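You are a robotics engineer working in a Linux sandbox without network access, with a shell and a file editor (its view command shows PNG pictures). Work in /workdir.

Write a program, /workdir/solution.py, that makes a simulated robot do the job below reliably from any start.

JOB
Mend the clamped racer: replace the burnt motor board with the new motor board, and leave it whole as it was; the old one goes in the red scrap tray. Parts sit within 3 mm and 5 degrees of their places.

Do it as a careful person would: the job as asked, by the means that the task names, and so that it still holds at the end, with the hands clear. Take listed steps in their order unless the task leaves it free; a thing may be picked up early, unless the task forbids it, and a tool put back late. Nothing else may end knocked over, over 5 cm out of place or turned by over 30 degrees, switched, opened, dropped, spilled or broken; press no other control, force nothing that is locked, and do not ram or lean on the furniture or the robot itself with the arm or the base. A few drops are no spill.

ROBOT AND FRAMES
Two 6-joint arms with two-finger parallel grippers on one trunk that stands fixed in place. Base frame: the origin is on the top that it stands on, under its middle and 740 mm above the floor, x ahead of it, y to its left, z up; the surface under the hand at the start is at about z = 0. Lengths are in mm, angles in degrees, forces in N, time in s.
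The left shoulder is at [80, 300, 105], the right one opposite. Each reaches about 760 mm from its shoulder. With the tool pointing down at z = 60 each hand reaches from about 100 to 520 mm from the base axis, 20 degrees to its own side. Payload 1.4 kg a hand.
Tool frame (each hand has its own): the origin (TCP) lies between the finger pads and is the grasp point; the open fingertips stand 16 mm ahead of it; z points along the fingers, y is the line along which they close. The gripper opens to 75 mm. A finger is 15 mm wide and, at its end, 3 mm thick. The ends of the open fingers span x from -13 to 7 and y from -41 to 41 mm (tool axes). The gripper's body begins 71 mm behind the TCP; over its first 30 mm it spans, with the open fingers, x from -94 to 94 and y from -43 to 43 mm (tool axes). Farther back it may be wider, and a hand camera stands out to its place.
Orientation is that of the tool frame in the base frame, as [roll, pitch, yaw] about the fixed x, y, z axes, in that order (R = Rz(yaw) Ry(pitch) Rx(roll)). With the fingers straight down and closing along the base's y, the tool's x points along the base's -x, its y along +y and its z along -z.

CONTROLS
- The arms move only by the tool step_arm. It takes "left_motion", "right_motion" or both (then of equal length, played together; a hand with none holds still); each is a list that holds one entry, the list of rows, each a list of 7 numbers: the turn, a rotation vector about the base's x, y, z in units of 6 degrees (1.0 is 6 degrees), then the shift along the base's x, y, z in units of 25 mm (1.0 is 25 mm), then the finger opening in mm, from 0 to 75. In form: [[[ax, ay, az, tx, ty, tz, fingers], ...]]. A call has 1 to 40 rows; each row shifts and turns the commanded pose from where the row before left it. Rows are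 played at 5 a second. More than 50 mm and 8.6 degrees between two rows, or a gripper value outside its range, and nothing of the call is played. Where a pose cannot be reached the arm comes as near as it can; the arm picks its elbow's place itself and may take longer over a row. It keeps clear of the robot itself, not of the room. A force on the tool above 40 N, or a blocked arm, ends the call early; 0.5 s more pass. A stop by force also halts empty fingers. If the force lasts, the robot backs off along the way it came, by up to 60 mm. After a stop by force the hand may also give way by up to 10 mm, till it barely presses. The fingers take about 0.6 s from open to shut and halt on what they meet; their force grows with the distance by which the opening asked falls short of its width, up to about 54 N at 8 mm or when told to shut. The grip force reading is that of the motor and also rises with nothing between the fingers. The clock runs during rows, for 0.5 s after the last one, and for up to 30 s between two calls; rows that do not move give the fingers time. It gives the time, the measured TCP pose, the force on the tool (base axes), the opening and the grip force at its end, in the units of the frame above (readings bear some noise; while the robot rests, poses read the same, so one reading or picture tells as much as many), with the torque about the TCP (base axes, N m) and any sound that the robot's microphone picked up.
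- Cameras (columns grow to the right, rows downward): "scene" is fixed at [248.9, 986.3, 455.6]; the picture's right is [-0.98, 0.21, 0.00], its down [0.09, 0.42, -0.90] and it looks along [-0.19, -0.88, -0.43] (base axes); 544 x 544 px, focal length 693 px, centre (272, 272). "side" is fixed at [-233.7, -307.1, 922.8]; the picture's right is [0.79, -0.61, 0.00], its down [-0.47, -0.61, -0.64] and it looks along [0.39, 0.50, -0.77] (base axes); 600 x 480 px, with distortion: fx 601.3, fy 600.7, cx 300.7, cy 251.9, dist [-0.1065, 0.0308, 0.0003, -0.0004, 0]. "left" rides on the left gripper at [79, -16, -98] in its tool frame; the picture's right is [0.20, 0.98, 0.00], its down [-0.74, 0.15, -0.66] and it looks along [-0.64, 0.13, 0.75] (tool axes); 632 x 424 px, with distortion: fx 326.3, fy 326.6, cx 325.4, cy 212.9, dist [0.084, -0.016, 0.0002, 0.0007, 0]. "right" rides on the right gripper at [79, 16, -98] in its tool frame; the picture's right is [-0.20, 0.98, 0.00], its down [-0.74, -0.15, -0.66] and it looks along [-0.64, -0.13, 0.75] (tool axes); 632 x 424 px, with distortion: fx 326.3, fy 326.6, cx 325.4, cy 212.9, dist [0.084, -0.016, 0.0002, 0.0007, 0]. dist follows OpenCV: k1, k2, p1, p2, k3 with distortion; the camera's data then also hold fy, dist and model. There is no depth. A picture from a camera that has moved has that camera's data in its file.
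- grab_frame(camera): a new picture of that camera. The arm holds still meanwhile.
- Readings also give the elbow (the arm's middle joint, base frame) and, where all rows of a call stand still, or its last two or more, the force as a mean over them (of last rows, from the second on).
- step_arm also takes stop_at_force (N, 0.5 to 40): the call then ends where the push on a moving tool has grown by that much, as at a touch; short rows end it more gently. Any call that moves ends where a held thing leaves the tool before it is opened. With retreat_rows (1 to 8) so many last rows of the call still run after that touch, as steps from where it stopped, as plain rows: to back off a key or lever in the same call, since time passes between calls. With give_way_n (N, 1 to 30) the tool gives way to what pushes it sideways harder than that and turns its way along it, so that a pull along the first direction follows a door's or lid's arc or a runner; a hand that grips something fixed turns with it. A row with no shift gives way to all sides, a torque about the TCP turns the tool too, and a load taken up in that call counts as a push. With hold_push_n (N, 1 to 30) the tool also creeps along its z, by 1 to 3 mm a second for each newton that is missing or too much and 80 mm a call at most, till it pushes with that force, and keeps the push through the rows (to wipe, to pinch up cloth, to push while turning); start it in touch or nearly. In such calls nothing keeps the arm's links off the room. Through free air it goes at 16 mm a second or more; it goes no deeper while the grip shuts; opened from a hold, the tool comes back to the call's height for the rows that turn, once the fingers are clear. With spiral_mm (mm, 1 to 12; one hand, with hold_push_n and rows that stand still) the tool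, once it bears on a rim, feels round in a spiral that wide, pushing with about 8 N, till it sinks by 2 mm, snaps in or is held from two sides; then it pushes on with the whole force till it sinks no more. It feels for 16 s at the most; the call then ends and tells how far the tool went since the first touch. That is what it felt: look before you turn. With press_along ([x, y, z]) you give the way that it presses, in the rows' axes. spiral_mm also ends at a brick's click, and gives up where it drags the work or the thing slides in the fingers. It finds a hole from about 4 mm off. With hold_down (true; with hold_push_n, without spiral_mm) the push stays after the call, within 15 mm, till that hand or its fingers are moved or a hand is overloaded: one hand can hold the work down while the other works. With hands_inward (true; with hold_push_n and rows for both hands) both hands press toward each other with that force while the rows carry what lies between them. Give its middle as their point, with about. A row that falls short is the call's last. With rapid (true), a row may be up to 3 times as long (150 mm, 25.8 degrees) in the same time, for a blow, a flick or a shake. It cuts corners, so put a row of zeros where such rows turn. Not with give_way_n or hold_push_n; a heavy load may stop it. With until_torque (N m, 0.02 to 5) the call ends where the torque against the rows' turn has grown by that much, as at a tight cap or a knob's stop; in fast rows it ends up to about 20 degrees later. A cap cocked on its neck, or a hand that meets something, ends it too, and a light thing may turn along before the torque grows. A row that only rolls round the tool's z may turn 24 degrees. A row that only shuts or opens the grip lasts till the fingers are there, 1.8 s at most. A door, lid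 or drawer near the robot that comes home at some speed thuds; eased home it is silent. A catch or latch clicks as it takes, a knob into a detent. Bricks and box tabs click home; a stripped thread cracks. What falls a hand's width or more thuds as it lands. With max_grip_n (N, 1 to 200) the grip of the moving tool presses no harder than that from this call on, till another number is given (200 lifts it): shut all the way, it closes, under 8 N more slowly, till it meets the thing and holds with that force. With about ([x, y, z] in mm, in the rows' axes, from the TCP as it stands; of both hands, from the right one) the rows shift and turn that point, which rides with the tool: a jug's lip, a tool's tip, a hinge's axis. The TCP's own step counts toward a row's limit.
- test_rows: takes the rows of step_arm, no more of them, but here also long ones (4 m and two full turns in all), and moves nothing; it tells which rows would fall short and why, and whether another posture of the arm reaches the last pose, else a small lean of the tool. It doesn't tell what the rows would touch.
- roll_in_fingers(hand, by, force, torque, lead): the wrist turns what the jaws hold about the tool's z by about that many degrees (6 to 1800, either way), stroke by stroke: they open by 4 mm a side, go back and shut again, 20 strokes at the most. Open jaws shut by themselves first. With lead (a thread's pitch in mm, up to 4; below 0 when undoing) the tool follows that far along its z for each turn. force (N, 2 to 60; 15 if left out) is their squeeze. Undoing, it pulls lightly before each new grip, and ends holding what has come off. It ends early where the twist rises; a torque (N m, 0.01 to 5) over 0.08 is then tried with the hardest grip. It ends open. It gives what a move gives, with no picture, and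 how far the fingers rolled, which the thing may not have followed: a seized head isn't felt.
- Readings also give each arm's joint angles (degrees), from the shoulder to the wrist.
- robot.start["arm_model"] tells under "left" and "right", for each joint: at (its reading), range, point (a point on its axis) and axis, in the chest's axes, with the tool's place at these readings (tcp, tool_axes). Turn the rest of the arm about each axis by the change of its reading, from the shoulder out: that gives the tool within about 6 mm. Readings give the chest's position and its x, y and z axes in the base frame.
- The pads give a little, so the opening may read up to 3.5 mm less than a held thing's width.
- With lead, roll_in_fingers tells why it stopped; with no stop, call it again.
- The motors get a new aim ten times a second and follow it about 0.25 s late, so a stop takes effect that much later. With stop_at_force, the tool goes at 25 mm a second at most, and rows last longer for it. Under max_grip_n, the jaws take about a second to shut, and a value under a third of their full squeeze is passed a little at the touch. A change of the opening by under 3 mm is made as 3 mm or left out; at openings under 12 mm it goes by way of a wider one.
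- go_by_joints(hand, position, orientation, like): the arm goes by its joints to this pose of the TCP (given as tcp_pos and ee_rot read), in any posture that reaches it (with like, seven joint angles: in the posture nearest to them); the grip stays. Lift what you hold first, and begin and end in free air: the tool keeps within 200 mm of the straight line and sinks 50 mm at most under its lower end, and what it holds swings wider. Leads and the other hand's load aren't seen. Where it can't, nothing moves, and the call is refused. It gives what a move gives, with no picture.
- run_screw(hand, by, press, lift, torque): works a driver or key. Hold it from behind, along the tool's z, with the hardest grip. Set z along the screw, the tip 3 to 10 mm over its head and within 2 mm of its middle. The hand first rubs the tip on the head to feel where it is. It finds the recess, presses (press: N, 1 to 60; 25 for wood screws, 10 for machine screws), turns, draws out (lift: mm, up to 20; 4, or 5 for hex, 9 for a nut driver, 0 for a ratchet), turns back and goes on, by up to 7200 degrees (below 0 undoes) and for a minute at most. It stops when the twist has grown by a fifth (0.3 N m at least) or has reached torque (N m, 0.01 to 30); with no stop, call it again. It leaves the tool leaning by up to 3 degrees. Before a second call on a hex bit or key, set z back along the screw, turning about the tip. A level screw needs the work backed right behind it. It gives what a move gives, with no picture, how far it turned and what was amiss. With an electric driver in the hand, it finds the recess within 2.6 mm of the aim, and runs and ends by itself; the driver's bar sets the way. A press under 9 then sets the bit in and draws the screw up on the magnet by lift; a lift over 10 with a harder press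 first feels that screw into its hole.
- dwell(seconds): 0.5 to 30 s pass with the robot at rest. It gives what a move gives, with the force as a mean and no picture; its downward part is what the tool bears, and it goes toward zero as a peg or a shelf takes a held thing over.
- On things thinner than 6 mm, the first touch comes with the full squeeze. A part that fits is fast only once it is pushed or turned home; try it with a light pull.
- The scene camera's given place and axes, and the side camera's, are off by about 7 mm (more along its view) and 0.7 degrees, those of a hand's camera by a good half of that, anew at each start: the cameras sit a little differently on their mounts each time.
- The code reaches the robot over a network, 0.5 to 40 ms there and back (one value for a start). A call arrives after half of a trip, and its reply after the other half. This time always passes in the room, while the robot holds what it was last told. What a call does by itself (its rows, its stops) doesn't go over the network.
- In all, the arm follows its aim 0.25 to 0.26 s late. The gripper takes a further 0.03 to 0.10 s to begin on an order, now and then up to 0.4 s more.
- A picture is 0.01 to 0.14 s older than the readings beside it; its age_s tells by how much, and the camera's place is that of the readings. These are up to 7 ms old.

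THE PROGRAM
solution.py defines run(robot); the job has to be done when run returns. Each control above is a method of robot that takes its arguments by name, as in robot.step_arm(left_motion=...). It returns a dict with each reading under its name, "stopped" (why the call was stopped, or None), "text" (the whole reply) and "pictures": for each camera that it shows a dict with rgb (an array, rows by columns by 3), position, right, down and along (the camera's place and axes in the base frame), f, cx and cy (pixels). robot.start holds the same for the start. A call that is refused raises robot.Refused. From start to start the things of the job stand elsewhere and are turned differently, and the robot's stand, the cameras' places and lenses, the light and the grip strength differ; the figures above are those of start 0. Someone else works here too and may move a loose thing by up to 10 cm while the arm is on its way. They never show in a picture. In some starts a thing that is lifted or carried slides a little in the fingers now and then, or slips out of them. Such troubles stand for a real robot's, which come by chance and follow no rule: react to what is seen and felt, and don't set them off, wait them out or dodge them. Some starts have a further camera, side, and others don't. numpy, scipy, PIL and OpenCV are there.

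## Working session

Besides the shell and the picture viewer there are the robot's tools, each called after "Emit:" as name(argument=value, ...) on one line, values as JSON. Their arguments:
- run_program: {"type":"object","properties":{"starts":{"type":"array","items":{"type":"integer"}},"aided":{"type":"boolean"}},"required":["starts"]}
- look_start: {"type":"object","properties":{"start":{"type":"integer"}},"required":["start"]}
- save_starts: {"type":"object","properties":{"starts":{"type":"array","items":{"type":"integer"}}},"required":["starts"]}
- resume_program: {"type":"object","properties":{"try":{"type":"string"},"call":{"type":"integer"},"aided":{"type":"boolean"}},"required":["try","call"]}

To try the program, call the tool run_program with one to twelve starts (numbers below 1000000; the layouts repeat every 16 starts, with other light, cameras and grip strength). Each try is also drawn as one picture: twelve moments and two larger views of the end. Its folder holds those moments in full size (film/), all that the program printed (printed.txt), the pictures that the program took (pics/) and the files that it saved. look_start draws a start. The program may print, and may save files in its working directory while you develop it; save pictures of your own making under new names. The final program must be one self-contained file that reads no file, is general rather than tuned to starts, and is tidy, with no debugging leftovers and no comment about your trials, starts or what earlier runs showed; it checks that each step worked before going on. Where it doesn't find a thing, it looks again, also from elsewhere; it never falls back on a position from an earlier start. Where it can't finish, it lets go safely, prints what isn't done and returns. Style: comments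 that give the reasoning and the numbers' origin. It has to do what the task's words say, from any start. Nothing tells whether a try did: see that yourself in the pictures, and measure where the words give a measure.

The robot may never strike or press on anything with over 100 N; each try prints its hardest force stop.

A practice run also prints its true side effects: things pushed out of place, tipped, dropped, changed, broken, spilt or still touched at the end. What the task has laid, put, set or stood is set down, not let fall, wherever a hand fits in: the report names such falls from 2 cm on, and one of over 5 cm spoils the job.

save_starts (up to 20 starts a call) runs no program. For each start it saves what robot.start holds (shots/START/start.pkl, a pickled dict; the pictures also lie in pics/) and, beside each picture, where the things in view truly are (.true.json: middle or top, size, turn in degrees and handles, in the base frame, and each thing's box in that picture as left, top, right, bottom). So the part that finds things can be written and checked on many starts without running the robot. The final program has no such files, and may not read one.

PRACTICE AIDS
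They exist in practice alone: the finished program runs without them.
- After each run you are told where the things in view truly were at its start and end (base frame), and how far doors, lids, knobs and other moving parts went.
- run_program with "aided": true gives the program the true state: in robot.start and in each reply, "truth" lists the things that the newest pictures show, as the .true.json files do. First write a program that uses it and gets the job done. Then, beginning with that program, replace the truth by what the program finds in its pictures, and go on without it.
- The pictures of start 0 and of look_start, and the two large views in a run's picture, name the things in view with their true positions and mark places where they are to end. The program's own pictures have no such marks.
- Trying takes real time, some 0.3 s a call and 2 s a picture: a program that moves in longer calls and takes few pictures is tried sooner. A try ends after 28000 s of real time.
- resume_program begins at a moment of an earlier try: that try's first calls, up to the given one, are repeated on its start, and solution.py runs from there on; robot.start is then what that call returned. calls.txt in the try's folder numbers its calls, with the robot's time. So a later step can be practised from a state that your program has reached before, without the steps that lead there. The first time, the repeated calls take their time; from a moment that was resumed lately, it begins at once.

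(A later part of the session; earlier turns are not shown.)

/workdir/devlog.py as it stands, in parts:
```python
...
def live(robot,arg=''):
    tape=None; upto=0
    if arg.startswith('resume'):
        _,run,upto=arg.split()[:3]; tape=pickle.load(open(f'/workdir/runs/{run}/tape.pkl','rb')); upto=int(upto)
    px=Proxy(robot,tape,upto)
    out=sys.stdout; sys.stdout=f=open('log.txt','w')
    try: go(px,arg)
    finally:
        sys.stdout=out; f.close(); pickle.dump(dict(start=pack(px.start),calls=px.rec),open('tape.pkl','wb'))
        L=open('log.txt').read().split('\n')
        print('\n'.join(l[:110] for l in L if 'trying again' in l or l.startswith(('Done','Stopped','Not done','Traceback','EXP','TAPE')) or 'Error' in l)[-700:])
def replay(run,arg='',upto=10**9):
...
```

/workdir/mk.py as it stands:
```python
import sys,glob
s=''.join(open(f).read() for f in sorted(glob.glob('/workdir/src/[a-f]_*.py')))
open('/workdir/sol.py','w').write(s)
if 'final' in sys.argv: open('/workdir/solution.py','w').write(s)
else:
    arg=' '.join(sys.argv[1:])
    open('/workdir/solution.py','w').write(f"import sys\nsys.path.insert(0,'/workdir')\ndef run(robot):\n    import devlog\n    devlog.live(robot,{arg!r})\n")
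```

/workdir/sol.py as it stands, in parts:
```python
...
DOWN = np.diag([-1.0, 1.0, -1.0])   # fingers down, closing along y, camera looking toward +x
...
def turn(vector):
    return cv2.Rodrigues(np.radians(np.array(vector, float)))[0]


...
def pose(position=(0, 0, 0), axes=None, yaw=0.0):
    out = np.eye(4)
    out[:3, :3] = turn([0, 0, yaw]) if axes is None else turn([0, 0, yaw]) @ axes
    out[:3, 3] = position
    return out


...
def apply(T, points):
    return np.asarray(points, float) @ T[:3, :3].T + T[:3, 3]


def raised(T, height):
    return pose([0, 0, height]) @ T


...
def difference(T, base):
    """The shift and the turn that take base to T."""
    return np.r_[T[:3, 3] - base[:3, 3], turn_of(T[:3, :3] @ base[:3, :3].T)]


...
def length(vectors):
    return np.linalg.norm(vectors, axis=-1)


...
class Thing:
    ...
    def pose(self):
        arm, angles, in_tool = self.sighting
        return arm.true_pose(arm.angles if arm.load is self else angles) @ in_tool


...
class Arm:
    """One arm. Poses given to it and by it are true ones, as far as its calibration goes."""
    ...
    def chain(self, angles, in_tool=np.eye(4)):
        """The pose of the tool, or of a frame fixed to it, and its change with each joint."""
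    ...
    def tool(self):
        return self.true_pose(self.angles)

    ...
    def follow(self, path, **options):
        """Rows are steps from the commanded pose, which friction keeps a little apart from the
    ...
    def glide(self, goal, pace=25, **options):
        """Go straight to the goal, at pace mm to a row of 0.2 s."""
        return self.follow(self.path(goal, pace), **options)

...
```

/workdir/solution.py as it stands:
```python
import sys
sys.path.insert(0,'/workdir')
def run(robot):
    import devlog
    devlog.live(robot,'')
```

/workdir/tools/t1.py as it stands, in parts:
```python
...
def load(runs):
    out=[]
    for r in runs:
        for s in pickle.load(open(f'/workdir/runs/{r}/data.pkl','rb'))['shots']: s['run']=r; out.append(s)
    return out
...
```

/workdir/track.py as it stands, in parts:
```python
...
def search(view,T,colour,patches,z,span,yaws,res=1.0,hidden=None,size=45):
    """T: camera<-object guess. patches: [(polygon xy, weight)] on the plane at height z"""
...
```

View /workdir/runs/014_start22/film.png

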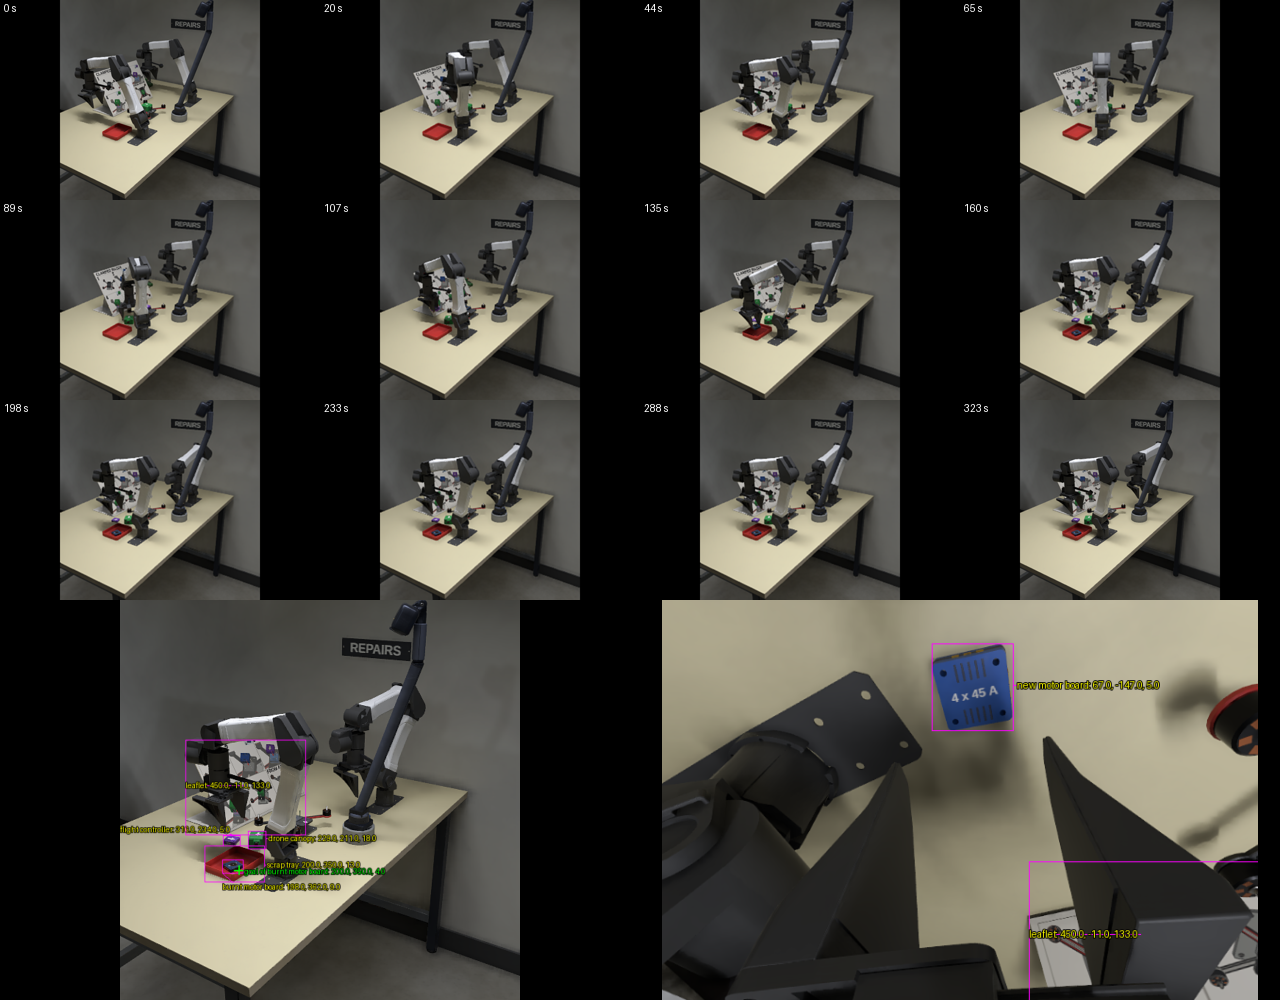

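```bash
cd /workdir && sed -n '/=== bring canopy on the racer/,$p' runs/014_start15/log.txt | cut -c1-260 | tail -22; grep -h heard runs/*/log.txt | cut -c1-200 | head -20; python - <<'E'
import pickle
t=pickle.load(open('runs/014_start0/tape.pkl','rb'))
for n in (138,163):
    print('\n'.join(l for l in t['calls'][n-1][2]['text'].split('\n') if not l.startswith('right')),'\n', [k for k in t['calls'][n-1][2]])
t=pickle.load(open('runs/014_start0/tape.pkl','rb'))
for n,k,r in t['calls']:
    if 'heard' in r['text']: print(r.keys(), r['text'][-200:])
E
ls exp.py
```

```text
 racer#158 [ 251.3 -140.1   -1.7] yaw -0.3 tilt 0.4 (0.93/365)
  #159 t245.7 r n6 d[ -0.7  -1.  -22.8] {'stop_at_force': 6} p[ 253.2 -136.9   78.4] F[1.5 1.8 0.3] gap 53.0/60.2  
 lower -> 0.0
- line_up
 held#160 [ 1.8 -0.4 28.9] [0.5 1.9 1. ]  [ 250.5 -140.8   50.3] yaw -0.4 tilt 0.3 (0.91/147)
 racer#160 [ 251.6 -139.6   -0.2] yaw -0.2 tilt 0.4 (0.98/433)
  #161 t246.5 r n1 d[ 1.1  0.7 -2.5] {'stop_at_force': 8} p[ 254.6 -136.4   77.5] F[1.1 0.8 0.9] gap 53.0/60.2  
 held#162 [ 1.9 -0.4 28.9] [0.6 2.  1. ]  [ 252.2 -140.3   49.3] yaw -0.4 tilt 0.3 (0.92/148)
 racer#162 [ 252.  -140.    -0.2] yaw -0.3 tilt 0.4 (0.98/431)
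  #163 t248.2 r n6 d[ -0.1  -0.1 -21.5] {'stop_at_force': 5} p[ 254.4 -137.    69.1] F[0.9 0.  0.7] gap 53.0/60.1 stopped in row 5 (right hand): the force on the tool changed by as muc 
 lower -> 1.2
  #164 t249.9 r n6 d[0. 0. 0.] {'hold_push_n': 15} p[ 254.6 -137.    67.3] F[ 1.2 -0.2 14.7] gap 53.0/60.2  
- let_go
  #165 t251.2 r n3 d[0. 0. 0.]  p[ 256.2 -136.3   53.8] F[0.1 0.5 0.9] gap 72.1/0.2  
  #166 t253.2 r n7 d[ 0.2  0.1 74. ]  p[ 255.4 -136.3  120.1] F[-0.2 -0.5 -1.8] gap 72.1/0.1  
- find canopy
 see#167 canopy [ 252.8 -140.3   40.8] yaw -0.3 tilt 0.5 (0.99/155)
 racer#167 [ 252.1 -140.5    0. ] yaw -0.4 tilt 0.5 (0.97/287)
 seat check canopy [ 0.6  0.4  0.8  0.  -0.1  0.1] True
  #168 t257.2 r n14 d[ -28.4 -181.6    9.1]  p[ 229.3 -316.5  133.3] F[2.  0.1 0.6] gap 75.0/0.1  
Done: the new motor board is in the racer, the burnt one in the tray.
calls 168 pics 47 cpu 23.1 offsets [ 0.   1.1 -1.8 -4.6 -2.1 -1.1] [-0.  -0.2  0.   0.5  0.1 -2.8]
  #36 t70.2 l n8 d[ 0.2 -0.1 39.3] {'stop_at_force': 20} p[202.6 160.5 101.1] F[ 0.8  0.8 -0.4] gap 53.2/54.3  ['heard: pop']
  #36 t78.6 l n8 d[ 0.2 -0.2 39.5] {'stop_at_force': 20} p[202.7 161.1 101.8] F[ 0.5  0.7 -1.3] gap 53.2/53.8  ['heard: pop']
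  #37 t73.9 r n8 d[ 0.1  0.1 39.4] {'stop_at_force': 20} p[ 250.7 -138.8   96.9] F[ 0.2 -0.7 -0.9] gap 53.6/59.6  ['heard: pop']
  #36 t78.8 l n8 d[-0.2  0.2 39.1] {'stop_at_force': 20} p[203.1  59.8 102.3] F[-0.4  1.  -2.2] gap 53.2/54.7  ['heard: pop']
time_s: 216.3
left_tcp_pos: [204.6, 159.8, 72.2]
left_ee_rot: [178.9, -0.8, -177.8]
left_wrist_force: [0.7, 0.3, -0.1]
left_mean force: [0.8, 0.37, 5.97]
left_moment: [0.0, -0.01, 0.0]
left_finger_gap: 39.1
left_gripper_force: 53.8
left_joint angles: [36.6, -5.8, 0.0, 122.3, 64.8, 90.4, 38.8]
left_elbow: [55.1, 304.1, 368.1]
left joints allow a turn about the tool's z of: [170.0, -80.0]
the left tool went since the first touch: [0.2, -2.3, -12.8]
chest position: [0.0, -0.0, 105.1]
chest axes: [[1.0, 0.0, 0.0], [0.0, 1.0, 0.0], [0.0, 0.0, 1.0]]
stopped in row 2 (left hand): it sank and bears again, or is held from two sides; the commanded pose is now the measured one 
 ['stopped', 'text', 'time_s', 'left_tcp_pos', 'left_ee_rot', 'left_wrist_force', 'left_mean force', 'left_moment', 'left_finger_gap', 'left_gripper_force', 'left_joint angles', 'left_elbow', 'right_tcp_pos', 'right_ee_rot', 'right_wrist_force', 'right_mean force', 'right_moment', 'right_finger_gap', 'right_gripper_force', 'right_joint angles', 'right_elbow', "left joints allow a turn about the tool's z of", 'the left tool went since the first touch', 'chest position', 'chest axes', 'stopped in row 2 (left hand)', 'pictures']
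time_s: 247.7
left_tcp_pos: [201.4, 160.1, 65.8]
left_ee_rot: [-179.0, 1.6, -178.4]
left_wrist_force: [2.0, -1.3, 14.2]
left_mean force: [1.86, -0.36, 11.64]
left_moment: [0.32, 0.2, 0.04]
left_finger_gap: 53.2
left_gripper_force: 53.7
left_joint angles: [37.0, -9.1, 0.0, 126.3, 60.9, 90.3, 38.6]
left_elbow: [42.2, 313.0, 366.2]
left joints allow a turn about the tool's z of: [170.0, -80.0]
chest position: [0.0, -0.0, 105.1]
chest axes: [[1.0, 0.0, 0.0001], [0.0, 1.0, 0.0001], [-0.0001, -0.0001, 1.0]] 
 ['stopped', 'text', 'time_s', 'left_tcp_pos', 'left_ee_rot', 'left_wrist_force', 'left_mean force', 'left_moment', 'left_finger_gap', 'left_gripper_force', 'left_joint angles', 'left_elbow', 'right_tcp_pos', 'right_ee_rot', 'right_wrist_force', 'right_mean force', 'right_moment', 'right_finger_gap', 'right_gripper_force', 'right_joint angles', 'right_elbow', "left joints allow a turn about the tool's z of", 'chest position', 'chest axes', 'pictures']
dict_keys(['stopped', 'text', 'time_s', 'left_tcp_pos', 'left_ee_rot', 'left_wrist_force', 'left_moment', 'left_finger_gap', 'left_gripper_force', 'left_joint angles', 'left_elbow', 'right_tcp_pos', 'right_ee_rot', 'right_wrist_force', 'right_moment', 'right_finger_gap', 'right_gripper_force', 'right_joint angles', 'right_elbow', "left joints allow a turn about the tool's z of", 'chest position', 'chest axes', 'heard', 'pictures']) lbow: [13.7, -295.9, 361.0]
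left joints allow a turn about the tool's z of: [170.0, -80.0]
chest position: [0.0, -0.0, 105.1]
chest axes: [[1.0, 0.0, 0.0], [0.0, 1.0, 0.0], [0.0, 0.0, 1.0]]
heard: popls: cannot access 'exp.py': No such file or directory
```

```bash
cd /workdir && cat > exp.py <<'E'
import numpy as np
def run(px):
    r=px.robot
    def go(rows,**k):
        o=r.step_arm(left_motion=[rows],**k)
        print('EXP',k,o['time_s'],o['left_tcp_pos'],o['left_wrist_force'],o.get('left_mean force'),o['left_finger_gap'],o.get('heard'),(o['stopped'] or '')[:30])
        return o
    Z=[0,0,0,0,0,0,0]
    for f in (10,15,20,25,30):
        go([Z]*8,hold_push_n=f)
    o=go([Z]*3)
    print('EXP',o['text'][-200:])
    o=r.test_rows(left_motion=[[[0,0,0,0,0,2,0],[0,0,0,-6,3,0,0],[0,0,0,20,3,0,0]]])
    print(o)
E
python mk.py exp && sed -i 's/\[:110\] for l in L/[:170] for l in L/; s/\[-700:\])/[-2500:])/' devlog.py
```

```text
(no output)
```

Emit:
resume_program(try="014_start0", call=162)

```text
start 0: the program crashed; ended at 258 s after 7 calls; force stops 0; side effects: mend canopy is still touched; picture: runs/015_start0/film.png
truly, at the start (base frame, mm): new motor board middle [151.0, 14.0, 5.0], turned -95.0 degrees; drone canopy middle [197.0, 160.0, 58.0], turned -90.0 degrees; red scrap tray top [200.0, 450.0, 4.0], turned -90.0 degrees; leaflet middle [404.0, 237.0, 133.0], turned -92.0 degrees; glue gun middle [565.0, -360.0, 18.0], turned -86.0 degrees; scrap tray middle [200.0, 450.0, 13.0], turned -90.0 degrees
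truly, at the end (base frame, mm): new motor board middle [205.0, 160.0, 49.0], turned -90.0 degrees; drone canopy middle [196.0, 160.0, 59.0], turned -91.0 degrees; burnt motor board middle [196.0, 450.0, 9.0], turned -90.0 degrees; red scrap tray top [200.0, 450.0, 4.0], turned -90.0 degrees; leaflet middle [404.0, 237.0, 133.0], turned -92.0 degrees; scrap tray middle [200.0, 450.0, 13.0], turned -90.0 degrees; glue gun middle [565.0, -360.0, 18.0], turned -86.0 degrees
EXP {'hold_push_n': 10} 248.4 [201.3, 160.2, 65.9] [1.6, -1.1, 9.9] [1.62, -0.43, 8.48] 53.2 None 
EXP {'hold_push_n': 15} 250.5 [201.2, 160.1, 65.8] [1.8, -0.4, 15.3] [2.39, -0.66, 14.67] 53.2 None 
EXP {'hold_push_n': 20} 252.7 [200.9, 159.9, 65.8] [1.0, 1.3, 20.6] [2.43, -0.51, 19.42] 53.2 None 
EXP {'hold_push_n': 25} 254.8 [200.8, 160.2, 65.3] [2.1, 0.9, 24.2] [2.15, 0.31, 23.89] 53.2 None 
EXP {'hold_push_n': 30} 256.9 [199.4, 161.1, 62.5] [2.0, 0.3, 29.7] [2.6, 0.55, 28.6] 53.2 None 
EXP {} 258.1 [199.4, 161.1, 62.5] [2.5, 1.1, 29.4] [1.8, 0.67, 29.62] 53.2 None 
EXP w: [14.0, -295.9, 360.9]
Traceback (most recent call last):
  File "solution.py", line 5, in run
    devlog.live(robot,'exp')
    ~~~~~~~~~~~^^^^^^^^^^^^^
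  File "/workdir/devlog.py", line 103, in live
    try: go(px,arg)
         ~~^^^^^^^^
  File "/workdir/devlog.py", line 96, in go
    print('calls',px.n,'pics',sum(n=='grab_frame' for n,_,_ in px.rec),'cpu',round(time.process_time()-t,1),'offsets',j.arms[0].offsets,j.arms[1].offsets)
                                                                                                                      ^^^^^^
AttributeError: 'NoneType' object has no attribute 'arms'
```

```bash
cd /workdir && grep -il click runs/*/printed.txt runs/*/calls.txt runs/*/log.txt; cat runs/015_start0/log.txt | tail -8 | cut -c1-1500; sed -i 's/    print(.calls.,px.n/    if j: print('"'calls'"',px.n/' devlog.py; cat > exp.py <<'E'
import numpy as np
def run(px):
    r=px.robot
    def go(rows,**k):
        o=r.step_arm(left_motion=[rows],**k)
        print('EXP',k,o['time_s'],o['left_tcp_pos'],o['left_wrist_force'],o['left_finger_gap'],o.get('heard'),(o['stopped'] or '')[:30])
        return o
    Z=[0,0,0,0,0,0,0]
    go([Z]*8,hold_push_n=22)
    go([[0,0,0,0,0,.2,0]]*4)
    for k in range(10):
        go([[0,0,0,0,0,.12,0]])
E
python mk.py exp
```

```text
EXP {'hold_push_n': 25} 254.8 [200.8, 160.2, 65.3] [2.1, 0.9, 24.2] [2.15, 0.31, 23.89] 53.2 None 
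EXP {'hold_push_n': 30} 256.9 [199.4, 161.1, 62.5] [2.0, 0.3, 29.7] [2.6, 0.55, 28.6] 53.2 None 
EXP {} 258.1 [199.4, 161.1, 62.5] [2.5, 1.1, 29.4] [1.8, 0.67, 29.62] 53.2 None 
EXP w: [14.0, -295.9, 360.9]
left joints allow a turn about the tool's z of: [170.0, -80.0]
chest position: [0.0, -0.0, 105.1]
chest axes: [[1.0, 0.0, 0.0002], [0.0, 1.0, 0.0002], [-0.0002, -0.0002, 1.0]]
{'stopped': None, 'text': "left hand would fall short: row 2, 3 (row 2: the arm would meet the robot's body; short by 68.0 mm and 0.0 degrees; no clear posture reaches the last pose from here; it does with the tool turned by [11.0, -10.0, 0.0] degrees about the base axes)", 'left hand would fall short': "row 2, 3 (row 2: the arm would meet the robot's body; short by 68.0 mm and 0.0 degrees; no clear posture reaches the last pose from here; it does with the tool turned by [11.0, -10.0, 0.0] degrees about the base axes)", 'pictures': {}}
```

Emit:
resume_program(try="014_start0", call=162)

```text
start 0: the program ran to its end; ended at 257 s after 12 calls; force stops 0; side effects: mend canopy is still touched; picture: runs/016_start0/film.png
truly, at the start (base frame, mm): new motor board middle [151.0, 14.0, 5.0], turned -95.0 degrees; drone canopy middle [197.0, 160.0, 58.0], turned -90.0 degrees; red scrap tray top [200.0, 450.0, 4.0], turned -90.0 degrees; leaflet middle [404.0, 237.0, 133.0], turned -92.0 degrees; glue gun middle [565.0, -360.0, 18.0], turned -86.0 degrees; scrap tray middle [200.0, 450.0, 13.0], turned -90.0 degrees
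truly, at the end (base frame, mm): new motor board middle [205.0, 160.0, 49.0], turned -90.0 degrees; flight controller middle [205.0, 160.0, 59.0], turned -90.0 degrees; drone canopy middle [195.0, 161.0, 83.0], turned -91.0 degrees; burnt motor board middle [196.0, 450.0, 9.0], turned -90.0 degrees; red scrap tray top [200.0, 450.0, 4.0], turned -90.0 degrees; leaflet middle [404.0, 237.0, 133.0], turned -92.0 degrees; scrap tray middle [200.0, 450.0, 13.0], turned -90.0 degrees; glue gun middle [565.0, -360.0, 18.0], turned -86.0 degrees
EXP {'hold_push_n': 22} 248.3 [201.2, 160.2, 65.7] [2.3, -0.9, 20.7] 53.2 None 
EXP {} 249.7 [201.0, 160.3, 67.2] [-1.4, 1.3, 1.8] 53.2 None 
EXP {} 250.4 [200.8, 160.3, 67.4] [-1.5, 0.2, -1.1] 53.2 None 
EXP {} 251.1 [200.0, 160.4, 69.8] [-1.4, 0.6, -0.8] 53.2 None 
EXP {} 251.9 [200.2, 161.0, 71.9] [-1.6, 1.2, -2.1] 53.2 None 
EXP {} 252.6 [199.5, 161.4, 73.9] [-0.1, 0.0, -1.8] 53.2 None 
EXP {} 253.3 [200.1, 160.9, 77.1] [-0.6, -0.4, -1.7] 53.2 None 
EXP {} 254.1 [199.6, 161.8, 79.3] [-1.0, -0.6, -1.0] 53.2 None 
EXP {} 254.8 [199.4, 161.6, 82.3] [0.1, 0.2, -1.8] 53.2 None 
EXP {} 255.6 [200.5, 161.3, 84.6] [0.3, -0.4, -1.3] 53.2 None 
EXP {} 256.3 [200.2, 161.2, 86.9] [-0.1, -0.3, -1.1] 53.2 None 
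EXP {} 257.0 [200.6, 161.0, 90.7] [-0.8, -0.5, -1.4] 53.2 None
```

```bash
cd /workdir && sed -n '/=== bring canopy on the table/,/=== bring flight/p' runs/014_start0/log.txt | cut -c1-200 | head -16; cat > exp.py <<'E'
import numpy as np
def run(px):
    r=px.robot
    def go(rows,**k):
        o=r.step_arm(left_motion=[rows],**k)
        print('EXP',k or '',o['left_tcp_pos'],o['left_wrist_force'],o.get('heard') or '',(o['stopped'] or '')[:30])
        return o
    Z=[0,0,0,0,0,0,0]
    go([Z]*3)
    for k in range(10):
        o=go([[0,0,0,0,0,.1,0]])
        if o.get('heard'): break
    go([[0,0,0,0,0,-.1,0]]*(k+1))
    for f in (3,8,14,20,26):
        go([Z]*6,hold_push_n=f)
    go([[0,0,0,0,0,.2,0]]*4)
    for k in range(8):
        o=go([[0,0,0,0,0,.14,0]])
        if o.get('heard'): break
E
python mk.py exp
```

```text
=== bring canopy on the table
 route left 0 [220. 316.   0.] yaw -44.5 tilt 0.0
- pick canopy
  #29 t69.9 l n7 d[19.5 14.6 14.3]  p[202.7 163.1 143. ] F[-2.2 -0.3 -1.6] gap 71.8/0.1  
 racer#30 [206.2 163.8   0.8] yaw 0.5 tilt 0.5 (0.97/362)
  #31 t71.5 l n4 d[  1.4  -2.1 -42.5]  p[205.6 160.7 105.3] F[-0.1  0.5  0.4] gap 71.8/0.1  
  #32 t72.3 l n1 d[-1.6  0.6 -4.7]  p[203.2 160.9  99.2] F[-0.9  2.2 -0.5] gap 71.8/0.0  
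 racer#33 [205.6 162.7   0.5] yaw 0.3 tilt 0.6 (0.97/480)
  #34 t74.7 l n8 d[  0.3  -0.7 -31.3] {'stop_at_force': 8} p[203.6 159.7  69. ] F[0.5 0.4 1.1] gap 71.8/0.1  
 lower -> 0.7
  #35 t76.5 l n3 d[0. 0. 0.]  p[204.2 159.9  68.1] F[0.3 0.8 0.2] gap 53.2/53.8  
  #36 t78.6 l n8 d[ 0.2 -0.2 39.5] {'stop_at_force': 20} p[202.7 161.1 101.8] F[ 0.5  0.7 -1.3] gap 53.2/53.8  ['heard: pop']
 route left 0 [220. 316.   0.] yaw -44.7 tilt 0.0
- set_down
  #37 t79.5 l n1 d[ 0.  -0.   6.9]  p[203.2 160.8 108.5] F[ 0.1  0.2 -1.1] gap 53.2/53.2  
  #38 t83.7 l n18 d[ 14.1 151.3 -19.3]  p[216.7 311.   94.3] F[ 1.6 -1.2  0.8] gap 53.2/53.8  
```

Emit:
resume_program(try="014_start0", call=35)

```text
start 0: the program ran to its end; ended at 98 s after 20 calls; force stops 0; side effects: mend canopy is still touched; picture: runs/017_start0/film.png
truly, at the start (base frame, mm): new motor board middle [151.0, 14.0, 5.0], turned -95.0 degrees; drone canopy middle [197.0, 160.0, 58.0], turned -90.0 degrees; red scrap tray top [200.0, 450.0, 4.0], turned -90.0 degrees; leaflet middle [404.0, 237.0, 133.0], turned -92.0 degrees; glue gun middle [565.0, -360.0, 18.0], turned -86.0 degrees; scrap tray middle [200.0, 450.0, 13.0], turned -90.0 degrees
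truly, at the end (base frame, mm): new motor board middle [151.0, 14.0, 5.0], turned -95.0 degrees; drone canopy middle [197.0, 160.0, 58.0], turned -90.0 degrees; red scrap tray top [200.0, 450.0, 4.0], turned -90.0 degrees; leaflet middle [404.0, 237.0, 133.0], turned -92.0 degrees; scrap tray middle [200.0, 450.0, 13.0], turned -90.0 degrees; glue gun middle [565.0, -360.0, 18.0], turned -86.0 degrees
EXP  [204.0, 160.0, 67.9] [0.1, 0.3, 1.7]  
EXP  [204.5, 160.3, 68.0] [0.6, -0.1, 0.7]  
EXP  [203.8, 160.5, 68.5] [1.1, -0.9, -2.1]  
EXP  [203.5, 160.7, 68.7] [0.3, -1.2, -4.8]  
EXP  [203.5, 160.8, 71.9] [-1.3, -0.8, -2.3] pop 
EXP  [203.8, 160.1, 69.0] [0.8, 0.0, 3.6]  
EXP {'hold_push_n': 3} [203.8, 160.2, 68.9] [1.4, -1.0, 3.5]  
EXP {'hold_push_n': 8} [203.5, 159.8, 68.6] [2.2, -0.3, 8.9]  
EXP {'hold_push_n': 14} [203.7, 160.0, 68.4] [1.8, -0.2, 14.8]  
EXP {'hold_push_n': 20} [204.0, 159.8, 67.2] [3.0, -1.4, 20.0] snap 
EXP {'hold_push_n': 26} [202.7, 160.6, 65.7] [2.9, -1.4, 24.4]  
EXP  [204.1, 159.7, 67.4] [0.4, -1.0, 6.7]  
EXP  [204.2, 160.1, 67.6] [1.9, -1.4, 3.1]  
EXP  [203.7, 160.0, 67.8] [-0.7, 0.2, 1.5]  
EXP  [203.5, 160.4, 68.3] [0.0, 0.0, -2.0]  
EXP  [203.1, 160.4, 68.4] [1.0, -0.8, -3.2]  
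EXP  [203.0, 160.3, 68.6] [-3.4, 3.2, -7.4]  
EXP  [203.0, 160.4, 68.8] [-4.1, 3.3, -11.7]  
EXP  [202.8, 160.5, 68.7] [-4.0, 3.5, -15.6]  
EXP  [202.8, 160.5, 68.8] [-4.3, 5.1, -19.0]
```

```bash
cd /workdir && cat > exp.py <<'E'
import numpy as np
def run(px):
    r=px.robot
    def go(rows,**k):
        o=r.step_arm(left_motion=[rows],**k)
        print('EXP',k or '',o['left_tcp_pos'],o['left_wrist_force'],o['left_moment'],o['left_finger_gap'],o.get('heard') or '',(o['stopped'] or '')[:30])
        return o
    Z=[0,0,0,0,0,0,0]
    go([[0,0,0,0,0,0,72]]*3)
    go([[0,0,0,0,0,.5,72]]*3)
    go([Z]*4)
    go([[0,0,0,0,0,-.15,0]]*8,stop_at_force=4)
    for f in (8,14,20,26):
        go([Z]*6,hold_push_n=f)
    go([[0,0,0,0,0,.5,0]]*4)
E
python mk.py exp
```

```text
(no output)
```

Emit:
resume_program(try="014_start0", call=162)

```text
start 0: the program ran to its end; ended at 260 s after 9 calls; force stops 0; side effects: none; picture: runs/018_start0/film.png
truly, at the start (base frame, mm): new motor board middle [151.0, 14.0, 5.0], turned -95.0 degrees; drone canopy middle [197.0, 160.0, 58.0], turned -90.0 degrees; red scrap tray top [200.0, 450.0, 4.0], turned -90.0 degrees; leaflet middle [404.0, 237.0, 133.0], turned -92.0 degrees; glue gun middle [565.0, -360.0, 18.0], turned -86.0 degrees; scrap tray middle [200.0, 450.0, 13.0], turned -90.0 degrees
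truly, at the end (base frame, mm): drone canopy middle [197.0, 160.0, 58.0], turned -91.0 degrees; burnt motor board middle [196.0, 450.0, 9.0], turned -90.0 degrees; red scrap tray top [200.0, 450.0, 4.0], turned -90.0 degrees; leaflet middle [404.0, 237.0, 133.0], turned -92.0 degrees; scrap tray middle [200.0, 450.0, 13.0], turned -90.0 degrees; glue gun middle [565.0, -360.0, 18.0], turned -86.0 degrees
EXP  [201.1, 160.3, 67.3] [0.8, -1.3, -0.4] [0.02, 0.02, 0.0] 72.2  
EXP  [199.6, 161.8, 100.2] [-0.4, 0.4, -1.6] [-0.04, -0.01, -0.01] 72.2  
EXP  [200.3, 161.9, 101.2] [-0.8, -1.0, -0.9] [-0.01, 0.0, 0.0] 0.0  
EXP {'stop_at_force': 4} [201.2, 161.2, 94.7] [0.1, 0.3, 0.0] [-0.02, -0.02, 0.04] 0.0  stopped in row 5 (left hand): 
EXP {'hold_push_n': 8} [200.3, 160.4, 94.0] [-0.6, -0.1, 7.0] [0.07, 0.02, 0.01] 0.0  
EXP {'hold_push_n': 14} [199.9, 160.6, 93.1] [1.7, 0.2, 14.0] [0.08, 0.05, 0.0] 0.0  
EXP {'hold_push_n': 20} [200.9, 160.3, 92.3] [1.8, 1.7, 19.6] [0.06, 0.02, 0.01] 0.0 snap 
EXP {'hold_push_n': 26} [200.6, 160.6, 91.0] [1.5, 1.9, 25.0] [0.1, 0.07, -0.02] 0.0  
EXP  [199.9, 161.4, 113.7] [-0.7, 1.2, -0.5] [-0.07, -0.06, -0.03] 0.0
```

```bash
cd /workdir && cat > exp.py <<'E'
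import numpy as np, re, pickle, sol
from sol import *
def run(px):
    r=px.robot
    arm=Arm(r,'right')
    arm.glide(pose([300,-300,130],DOWN,0))
    now=arm.chain(arm.angles)[0]
    def rows(poses):
        out=[];b=now
        for T in poses:
            s=difference(T,b); out.append([*map(float,np.r_[s[3:]/6,s[:3]/25]),60.0]); b=T
        return out
    res={}
    for bearing in (0,90):
      for z in (19,80,130):
        line=[]
        for wrist in range(-105,106,15):
            d=np.array([np.cos(np.radians(bearing)),np.sin(np.radians(bearing))])
            radii=[200]+list(range(190,55,-5))
            P=[pose([*(arm.base+200*np.array([np.cos(np.radians(bearing/2)),np.sin(np.radians(bearing/2))])),130],DOWN,(bearing+wrist)/2)]
            P+=[pose([*(arm.base+q*d),z],DOWN,bearing+wrist) for q in radii]
            t=r.test_rows(right_motion=[rows(P)])['text']
            m=re.search(r'row (\d+)',t)
            line.append(0 if not m else radii[max(int(m[1])-2,0)]*(1 if 'body' in t else -1))
            res[bearing,z,wrist]=t
        print('EXP',bearing,z,line)
    print('EXP',res[0,130,0])
    pickle.dump(res,open('res.pkl','wb'))
E
python mk.py exp
```

```text
(no output)
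```

Emit:
run_program(starts=[22])

```text
start 22: the program ran to its end; ended at 5 s after 91 calls; force stops 0; side effects: none; picture: runs/019_start22/film.png
truly, at the start (base frame, mm): new motor board middle [67.0, -147.0, 5.0], turned 74.0 degrees; drone canopy middle [197.0, 60.0, 58.0], turned -90.0 degrees; red scrap tray top [200.0, 350.0, 4.0], turned -90.0 degrees; scrap tray middle [200.0, 350.0, 13.0], turned -90.0 degrees; glue gun middle [565.0, -460.0, 18.0], turned -86.0 degrees; leaflet middle [450.0, -11.0, 133.0], turned -92.0 degrees; duct tape middle [565.0, 580.0, 24.0], turned -94.0 degrees
truly, at the end (base frame, mm): new motor board middle [67.0, -147.0, 5.0], turned 74.0 degrees; drone canopy middle [197.0, 60.0, 58.0], turned -90.0 degrees; red scrap tray top [200.0, 350.0, 4.0], turned -90.0 degrees; scrap tray middle [200.0, 350.0, 13.0], turned -90.0 degrees; leaflet middle [450.0, -11.0, 133.0], turned -92.0 degrees; glue gun middle [565.0, -460.0, 18.0], turned -86.0 degrees; duct tape middle [565.0, 580.0, 24.0], turned -94.0 degrees
EXP 0 19 [130, 125, 125, 115, 95, 100, 135, 160, 160, 155, 120, 115, 120, 125, 130]
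EXP 0 80 [120, 115, 115, 110, 95, 80, 70, 120, 125, 115, 100, 110, 115, 115, 120]
EXP 0 130 [-115, 105, 105, 100, 90, 75, -65, -65, -65, 80, 90, 100, 100, -100, -115]
EXP 90 19 [165, 165, 165, 155, 140, 125, 200, 200, 200, 200, 200, 200, 200, 200, 165]
EXP 90 80 [120, 115, 115, 110, 95, 80, 65, 200, 125, 115, 95, 110, 200, 115, 120]
EXP 90 130 [-115, -100, 100, 100, 90, 80, -65, -65, 70, 80, 90, 95, 100, -100, -110]
EXP right hand would fall short: row 28, 29 (row 28: joint 4 at its end (1 is at the shoulder); short by 5.0 mm and 0.0 degrees; no clear posture reaches the last pose fr
```

```bash
cd /workdir && cat > exp.py <<'E'
import numpy as np, re, pickle, sol
from sol import *
def run(px):
    r=px.robot
    arm=Arm(r,'right')
    arm.glide(pose([220,-200,130],DOWN,30))
    now=arm.chain(arm.angles)[0]
    def rows(poses):
        out=[];b=now
        for T in poses:
            s=difference(T,b); out.append([*map(float,np.r_[s[3:]/6,s[:3]/25]),60.0]); b=T
        return out
    res={}
    for yaw in (-16,74,164):
        line=[]
        for lean in (-30,-20,-10,0,10,20,30):
            T=pose([67,-147,19],DOWN@turn([0,lean,0]),yaw)
            t=r.test_rows(right_motion=[rows([pose([110,-150,130],DOWN,yaw),raised(T,80),T])])['text']
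            m=re.search(r'short: row ([\d, ]+).*short by ([\d.]+)',t)
            line.append(m.groups() if m else 'ok')
        print('EXP',yaw,line)
    print('EXP',t)
    data=[]
    rng=np.random.default_rng(0)
    for k in range(900):
        p=rng.uniform([-20,-330],[250,-10]); q=length(p-arm.base)
        if q<70 or length(p)<50 or (q>210 and length(p)>200): continue
        b=arm.bearing(p)
        if abs(b)>125: continue
        w=rng.uniform(-110,110); z=rng.choice([19,19,19,28,80,130])
        T=pose([*p,z],DOWN,b+w)
        d=(p-arm.base)/q
        via=pose([*(arm.base+190*np.array([np.cos(np.radians(b*.6)),np.sin(np.radians(b*.6))])),140],DOWN,b*.6+w)
        t=r.test_rows(right_motion=[rows([via,pose([*p,140],DOWN,b+w),T])])['text']
        data.append((p,z,b+w,t))
    pickle.dump(data,open('res.pkl','wb'))
E
python mk.py exp
```

```text
(no output)
```

Emit:
run_program(starts=[22])

```text
start 22: the program ran to its end; ended at 29 s after 675 calls; force stops 0; side effects: mend leaflet is still touched; picture: runs/020_start22/film.png
truly, at the start (base frame, mm): new motor board middle [67.0, -147.0, 5.0], turned 74.0 degrees; drone canopy middle [197.0, 60.0, 58.0], turned -90.0 degrees; red scrap tray top [200.0, 350.0, 4.0], turned -90.0 degrees; scrap tray middle [200.0, 350.0, 13.0], turned -90.0 degrees; glue gun middle [565.0, -460.0, 18.0], turned -86.0 degrees; leaflet middle [450.0, -11.0, 133.0], turned -92.0 degrees; duct tape middle [565.0, 580.0, 24.0], turned -94.0 degrees
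truly, at the end (base frame, mm): new motor board middle [67.0, -147.0, 5.0], turned 74.0 degrees; drone canopy middle [197.0, 60.0, 58.0], turned -90.0 degrees; red scrap tray top [200.0, 350.0, 4.0], turned -90.0 degrees; scrap tray middle [200.0, 350.0, 13.0], turned -90.0 degrees; leaflet middle [395.0, 40.0, 133.0], turned -107.0 degrees; duct tape middle [565.0, 580.0, 24.0], turned -94.0 degrees
EXP -16 [('2, 3 ', '6.0'), ('3 ', '55.0'), ('3 ', '56.0'), ('3 ', '56.0'), ('3 ', '58.0'), ('3 ', '52.0'), ('3 ', '53.0')]
EXP 74 [('3 ', '74.0'), ('3 ', '46.0'), ('3 ', '11.0'), 'ok', 'ok', ('3 ', '14.0'), ('3 ', '31.0')]
EXP 164 [('3 ', '46.0'), ('3 ', '51.0'), ('3 ', '53.0'), ('3 ', '54.0'), ('3 ', '53.0'), ('3 ', '54.0'), ('3 ', '52.0')]
EXP right hand would fall short: row 3 (row 3: the arm would meet the robot's body; short by 52.0 mm and 0.0 degrees; no clear posture reaches the last pose from here; it
```

View /workdir/runs/020_start22/film.png

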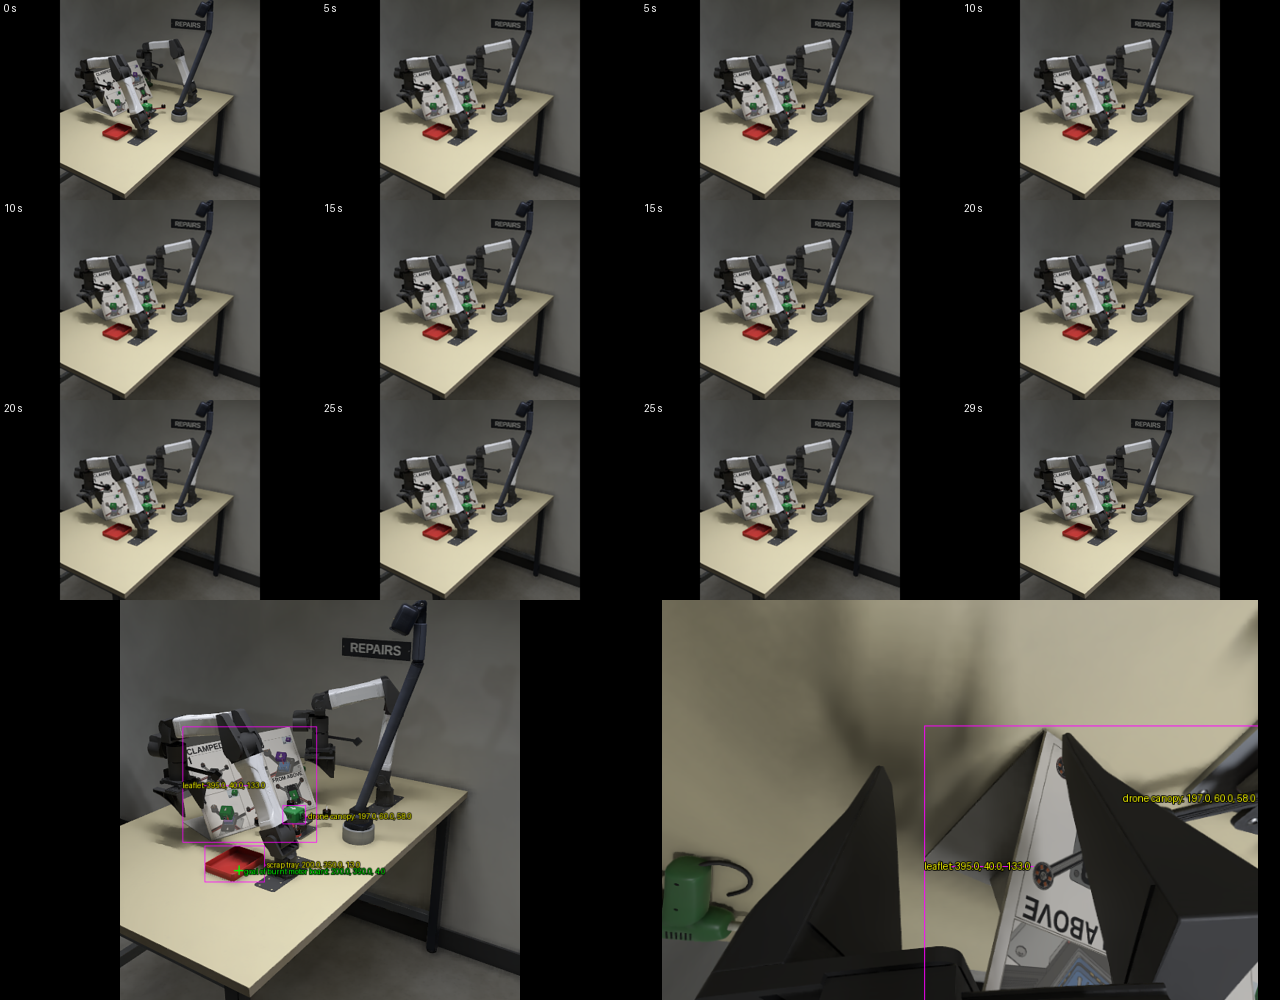

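```bash
cd /workdir && cp runs/020_start22/res.pkl /tmp/res22.pkl; cat > exp.py <<'E'
import numpy as np, re, pickle, sol
from sol import *
def run(px):
    r=px.robot
    arm=Arm(r,'right')
    path=arm.path(pose([220,-200,130],DOWN,30),25)
    for k in range(len(path)):
        arm.follow(path[k:k+1])
        t=r.grab_frame(camera='scene')['truth']; t=t['things'] if isinstance(t,dict) else t
        L=[x for x in t if x['name']=='leaflet'][0]
        print('EXP',arm.tool[:3,3].round(),arm.reply['right_wrist_force'],L['middle'],L.get('turn'),L.get('size'))
E
python mk.py exp
```

```text
(no output)
```

Emit:
run_program(starts=[22], aided=true)

```text
start 22: the program ran to its end; ended at 1 s after 2 calls; force stops 0; side effects: none; picture: runs/021_start22/film.png
truly, at the start (base frame, mm): new motor board middle [67.0, -147.0, 5.0], turned 74.0 degrees; drone canopy middle [197.0, 60.0, 58.0], turned -90.0 degrees; red scrap tray top [200.0, 350.0, 4.0], turned -90.0 degrees; scrap tray middle [200.0, 350.0, 13.0], turned -90.0 degrees; glue gun middle [565.0, -460.0, 18.0], turned -86.0 degrees; leaflet middle [450.0, -11.0, 133.0], turned -92.0 degrees; duct tape middle [565.0, 580.0, 24.0], turned -94.0 degrees
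truly, at the end (base frame, mm): new motor board middle [67.0, -147.0, 5.0], turned 74.0 degrees; drone canopy middle [197.0, 60.0, 58.0], turned -90.0 degrees; red scrap tray top [200.0, 350.0, 4.0], turned -90.0 degrees; scrap tray middle [200.0, 350.0, 13.0], turned -90.0 degrees; glue gun middle [565.0, -460.0, 18.0], turned -86.0 degrees; leaflet middle [450.0, -11.0, 133.0], turned -92.0 degrees; duct tape middle [565.0, 580.0, 24.0], turned -94.0 degrees
Traceback (most recent call last):
KeyError: 'middle'
```

```bash
cd /workdir && sed -i "s/L\['middle'\],L.get('turn'),L.get('size')/list(L.values())[1:5]/" exp.py; cat shots/6/pics/000_scene.true.json 2>/dev/null | tr -d ' \n' | cut -c1-1500
```

```text
{"time_s":0.0,"things":[{"name":"newmotorboard","centre":[67.0,-147.0,5.0],"size":[42.0,42.0,10.0],"yaw":74.0,"tilt":0,"foot_top_z":[0.0,10.0],"box":[238,299,259,309]},{"name":"dronecanopy","centre":[197.0,60.0,58.0],"size":[54.0,70.0,36.0],"yaw":-90.0,"tilt":0,"foot_top_z":[40.0,76.0],"box":[187,295,232,325]},{"name":"redscraptray","top":[200.0,350.0,4.0],"size":[124.0,94.0],"yaw":-90.0},{"name":"scraptray","centre":[200.0,350.0,13.0],"size":[140.0,110.0,25.0],"yaw":-90.0,"tilt":0,"foot_top_z":[0.0,25.0],"box":[213,366,322,427]},{"name":"gluegun","centre":[565.0,-460.0,18.0],"size":[185.0,143.0,35.0],"yaw":-86.0,"tilt":0,"foot_top_z":[0.0,35.0],"handles":[[542.0,-427.0,16.0]],"box":[0,279,12,299]},{"name":"leaflet","centre":[450.0,-11.0,133.0],"size":[420.0,193.0,265.0],"yaw":-92.0,"tilt":0,"foot_top_z":[0.0,265.0],"box":[0,204,126,394]},{"name":"ducttape","centre":[565.0,580.0,24.0],"size":[115.0,115.0,48.0],"yaw":-94.0,"tilt":0,"foot_top_z":[0.0,48.0],"box":[0,471,28,544]}]}
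```

Emit:
run_program(starts=[22], aided=true)

```text
start 22: the program ran to its end; ended at 8 s after 18 calls; force stops 0; side effects: mend leaflet is still touched; picture: runs/022_start22/film.png
truly, at the start (base frame, mm): new motor board middle [67.0, -147.0, 5.0], turned 74.0 degrees; drone canopy middle [197.0, 60.0, 58.0], turned -90.0 degrees; red scrap tray top [200.0, 350.0, 4.0], turned -90.0 degrees; scrap tray middle [200.0, 350.0, 13.0], turned -90.0 degrees; glue gun middle [565.0, -460.0, 18.0], turned -86.0 degrees; leaflet middle [450.0, -11.0, 133.0], turned -92.0 degrees; duct tape middle [565.0, 580.0, 24.0], turned -94.0 degrees
truly, at the end (base frame, mm): new motor board middle [67.0, -147.0, 5.0], turned 74.0 degrees; drone canopy middle [197.0, 60.0, 58.0], turned -90.0 degrees; red scrap tray top [200.0, 350.0, 4.0], turned -90.0 degrees; scrap tray middle [200.0, 350.0, 13.0], turned -90.0 degrees; leaflet middle [397.0, 41.0, 133.0], turned -107.0 degrees; duct tape middle [565.0, 580.0, 24.0], turned -94.0 degrees
EXP [ 377. -286.  121.] [4.1, -0.6, 0.5] [[450.0, -11.0, 133.0], [420.0, 193.0, 265.0], -92.0, 0]
EXP [ 358. -276.  126.] [3.5, 0.2, 1.2] [[440.0, 4.0, 133.0], [420.0, 193.0, 265.0], -94.0, 0]
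EXP [ 338. -264.  127.] [3.0, -1.1, 1.6] [[429.0, 21.0, 133.0], [420.0, 193.0, 265.0], -97.0, 0]
EXP [ 318. -257.  127.] [2.6, -3.1, 0.7] [[418.0, 31.0, 133.0], [420.0, 193.0, 265.0], -100.0, 0]
EXP [ 293. -249.  129.] [0.6, -6.9, 2.4] [[404.0, 42.0, 133.0], [420.0, 193.0, 265.0], -105.0, 0]
EXP [ 280. -241.  128.] [3.6, -10.4, 2.4] [[398.0, 50.0, 133.0], [420.0, 193.0, 265.0], -107.0, 0]
EXP [ 262. -203.  126.] [1.2, 0.7, 0.0] [[397.0, 41.0, 133.0], [420.0, 193.0, 265.0], -107.0, 0]
EXP [ 242. -208.  129.] [1.2, 0.7, 0.9] [[397.0, 41.0, 133.0], [420.0, 193.0, 265.0], -107.0, 0]
EXP [ 219. -199.  130.] [1.7, 0.6, 1.0] [[397.0, 41.0, 133.0], [420.0, 193.0, 265.0], -107.0, 0]
```

```bash
cd /workdir && cat > tools/lean.py <<'E'
import sys,json,cv2,numpy as np
sys.path.insert(0,'/workdir')
from sol import *
ims=[]
for s in (0,5):
    d=f'shots/{s}/pics/000_scene'
    c=json.load(open(d+'.json')); t=[x for x in json.load(open(d+'.true.json'))['things'] if x['name']=='leaflet'][0]
    im=cv2.resize(cv2.imread(d+'.png'),None,fx=2,fy=2)
    R=np.array([c['right'],c['down'],c['along']])
    T=pose(t['centre'],yaw=t['yaw']+90)
    for f in (0,.25,.5,.75,1):
        for z,col in ((-.5,(0,0,255)),(.5,(255,0,0))):
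            P=apply(T,[[(f-.5)*t['size'][1],y*t['size'][0],z*t['size'][2]] for y in (.5,-.5)])
            q=(P-c['position'])@R.T; u=(q[:,:2]/q[:,2:]*c['f']+[c['cx'],c['cy']])*2
            cv2.line(im,tuple(u[0].astype(int).tolist()),tuple(u[1].astype(int).tolist()),col,1)
    ims.append(im[300:1000,:600])
cv2.imwrite('/tmp/m.png',np.hstack(ims))
E
python tools/lean.py
```

```text
(no output)
```

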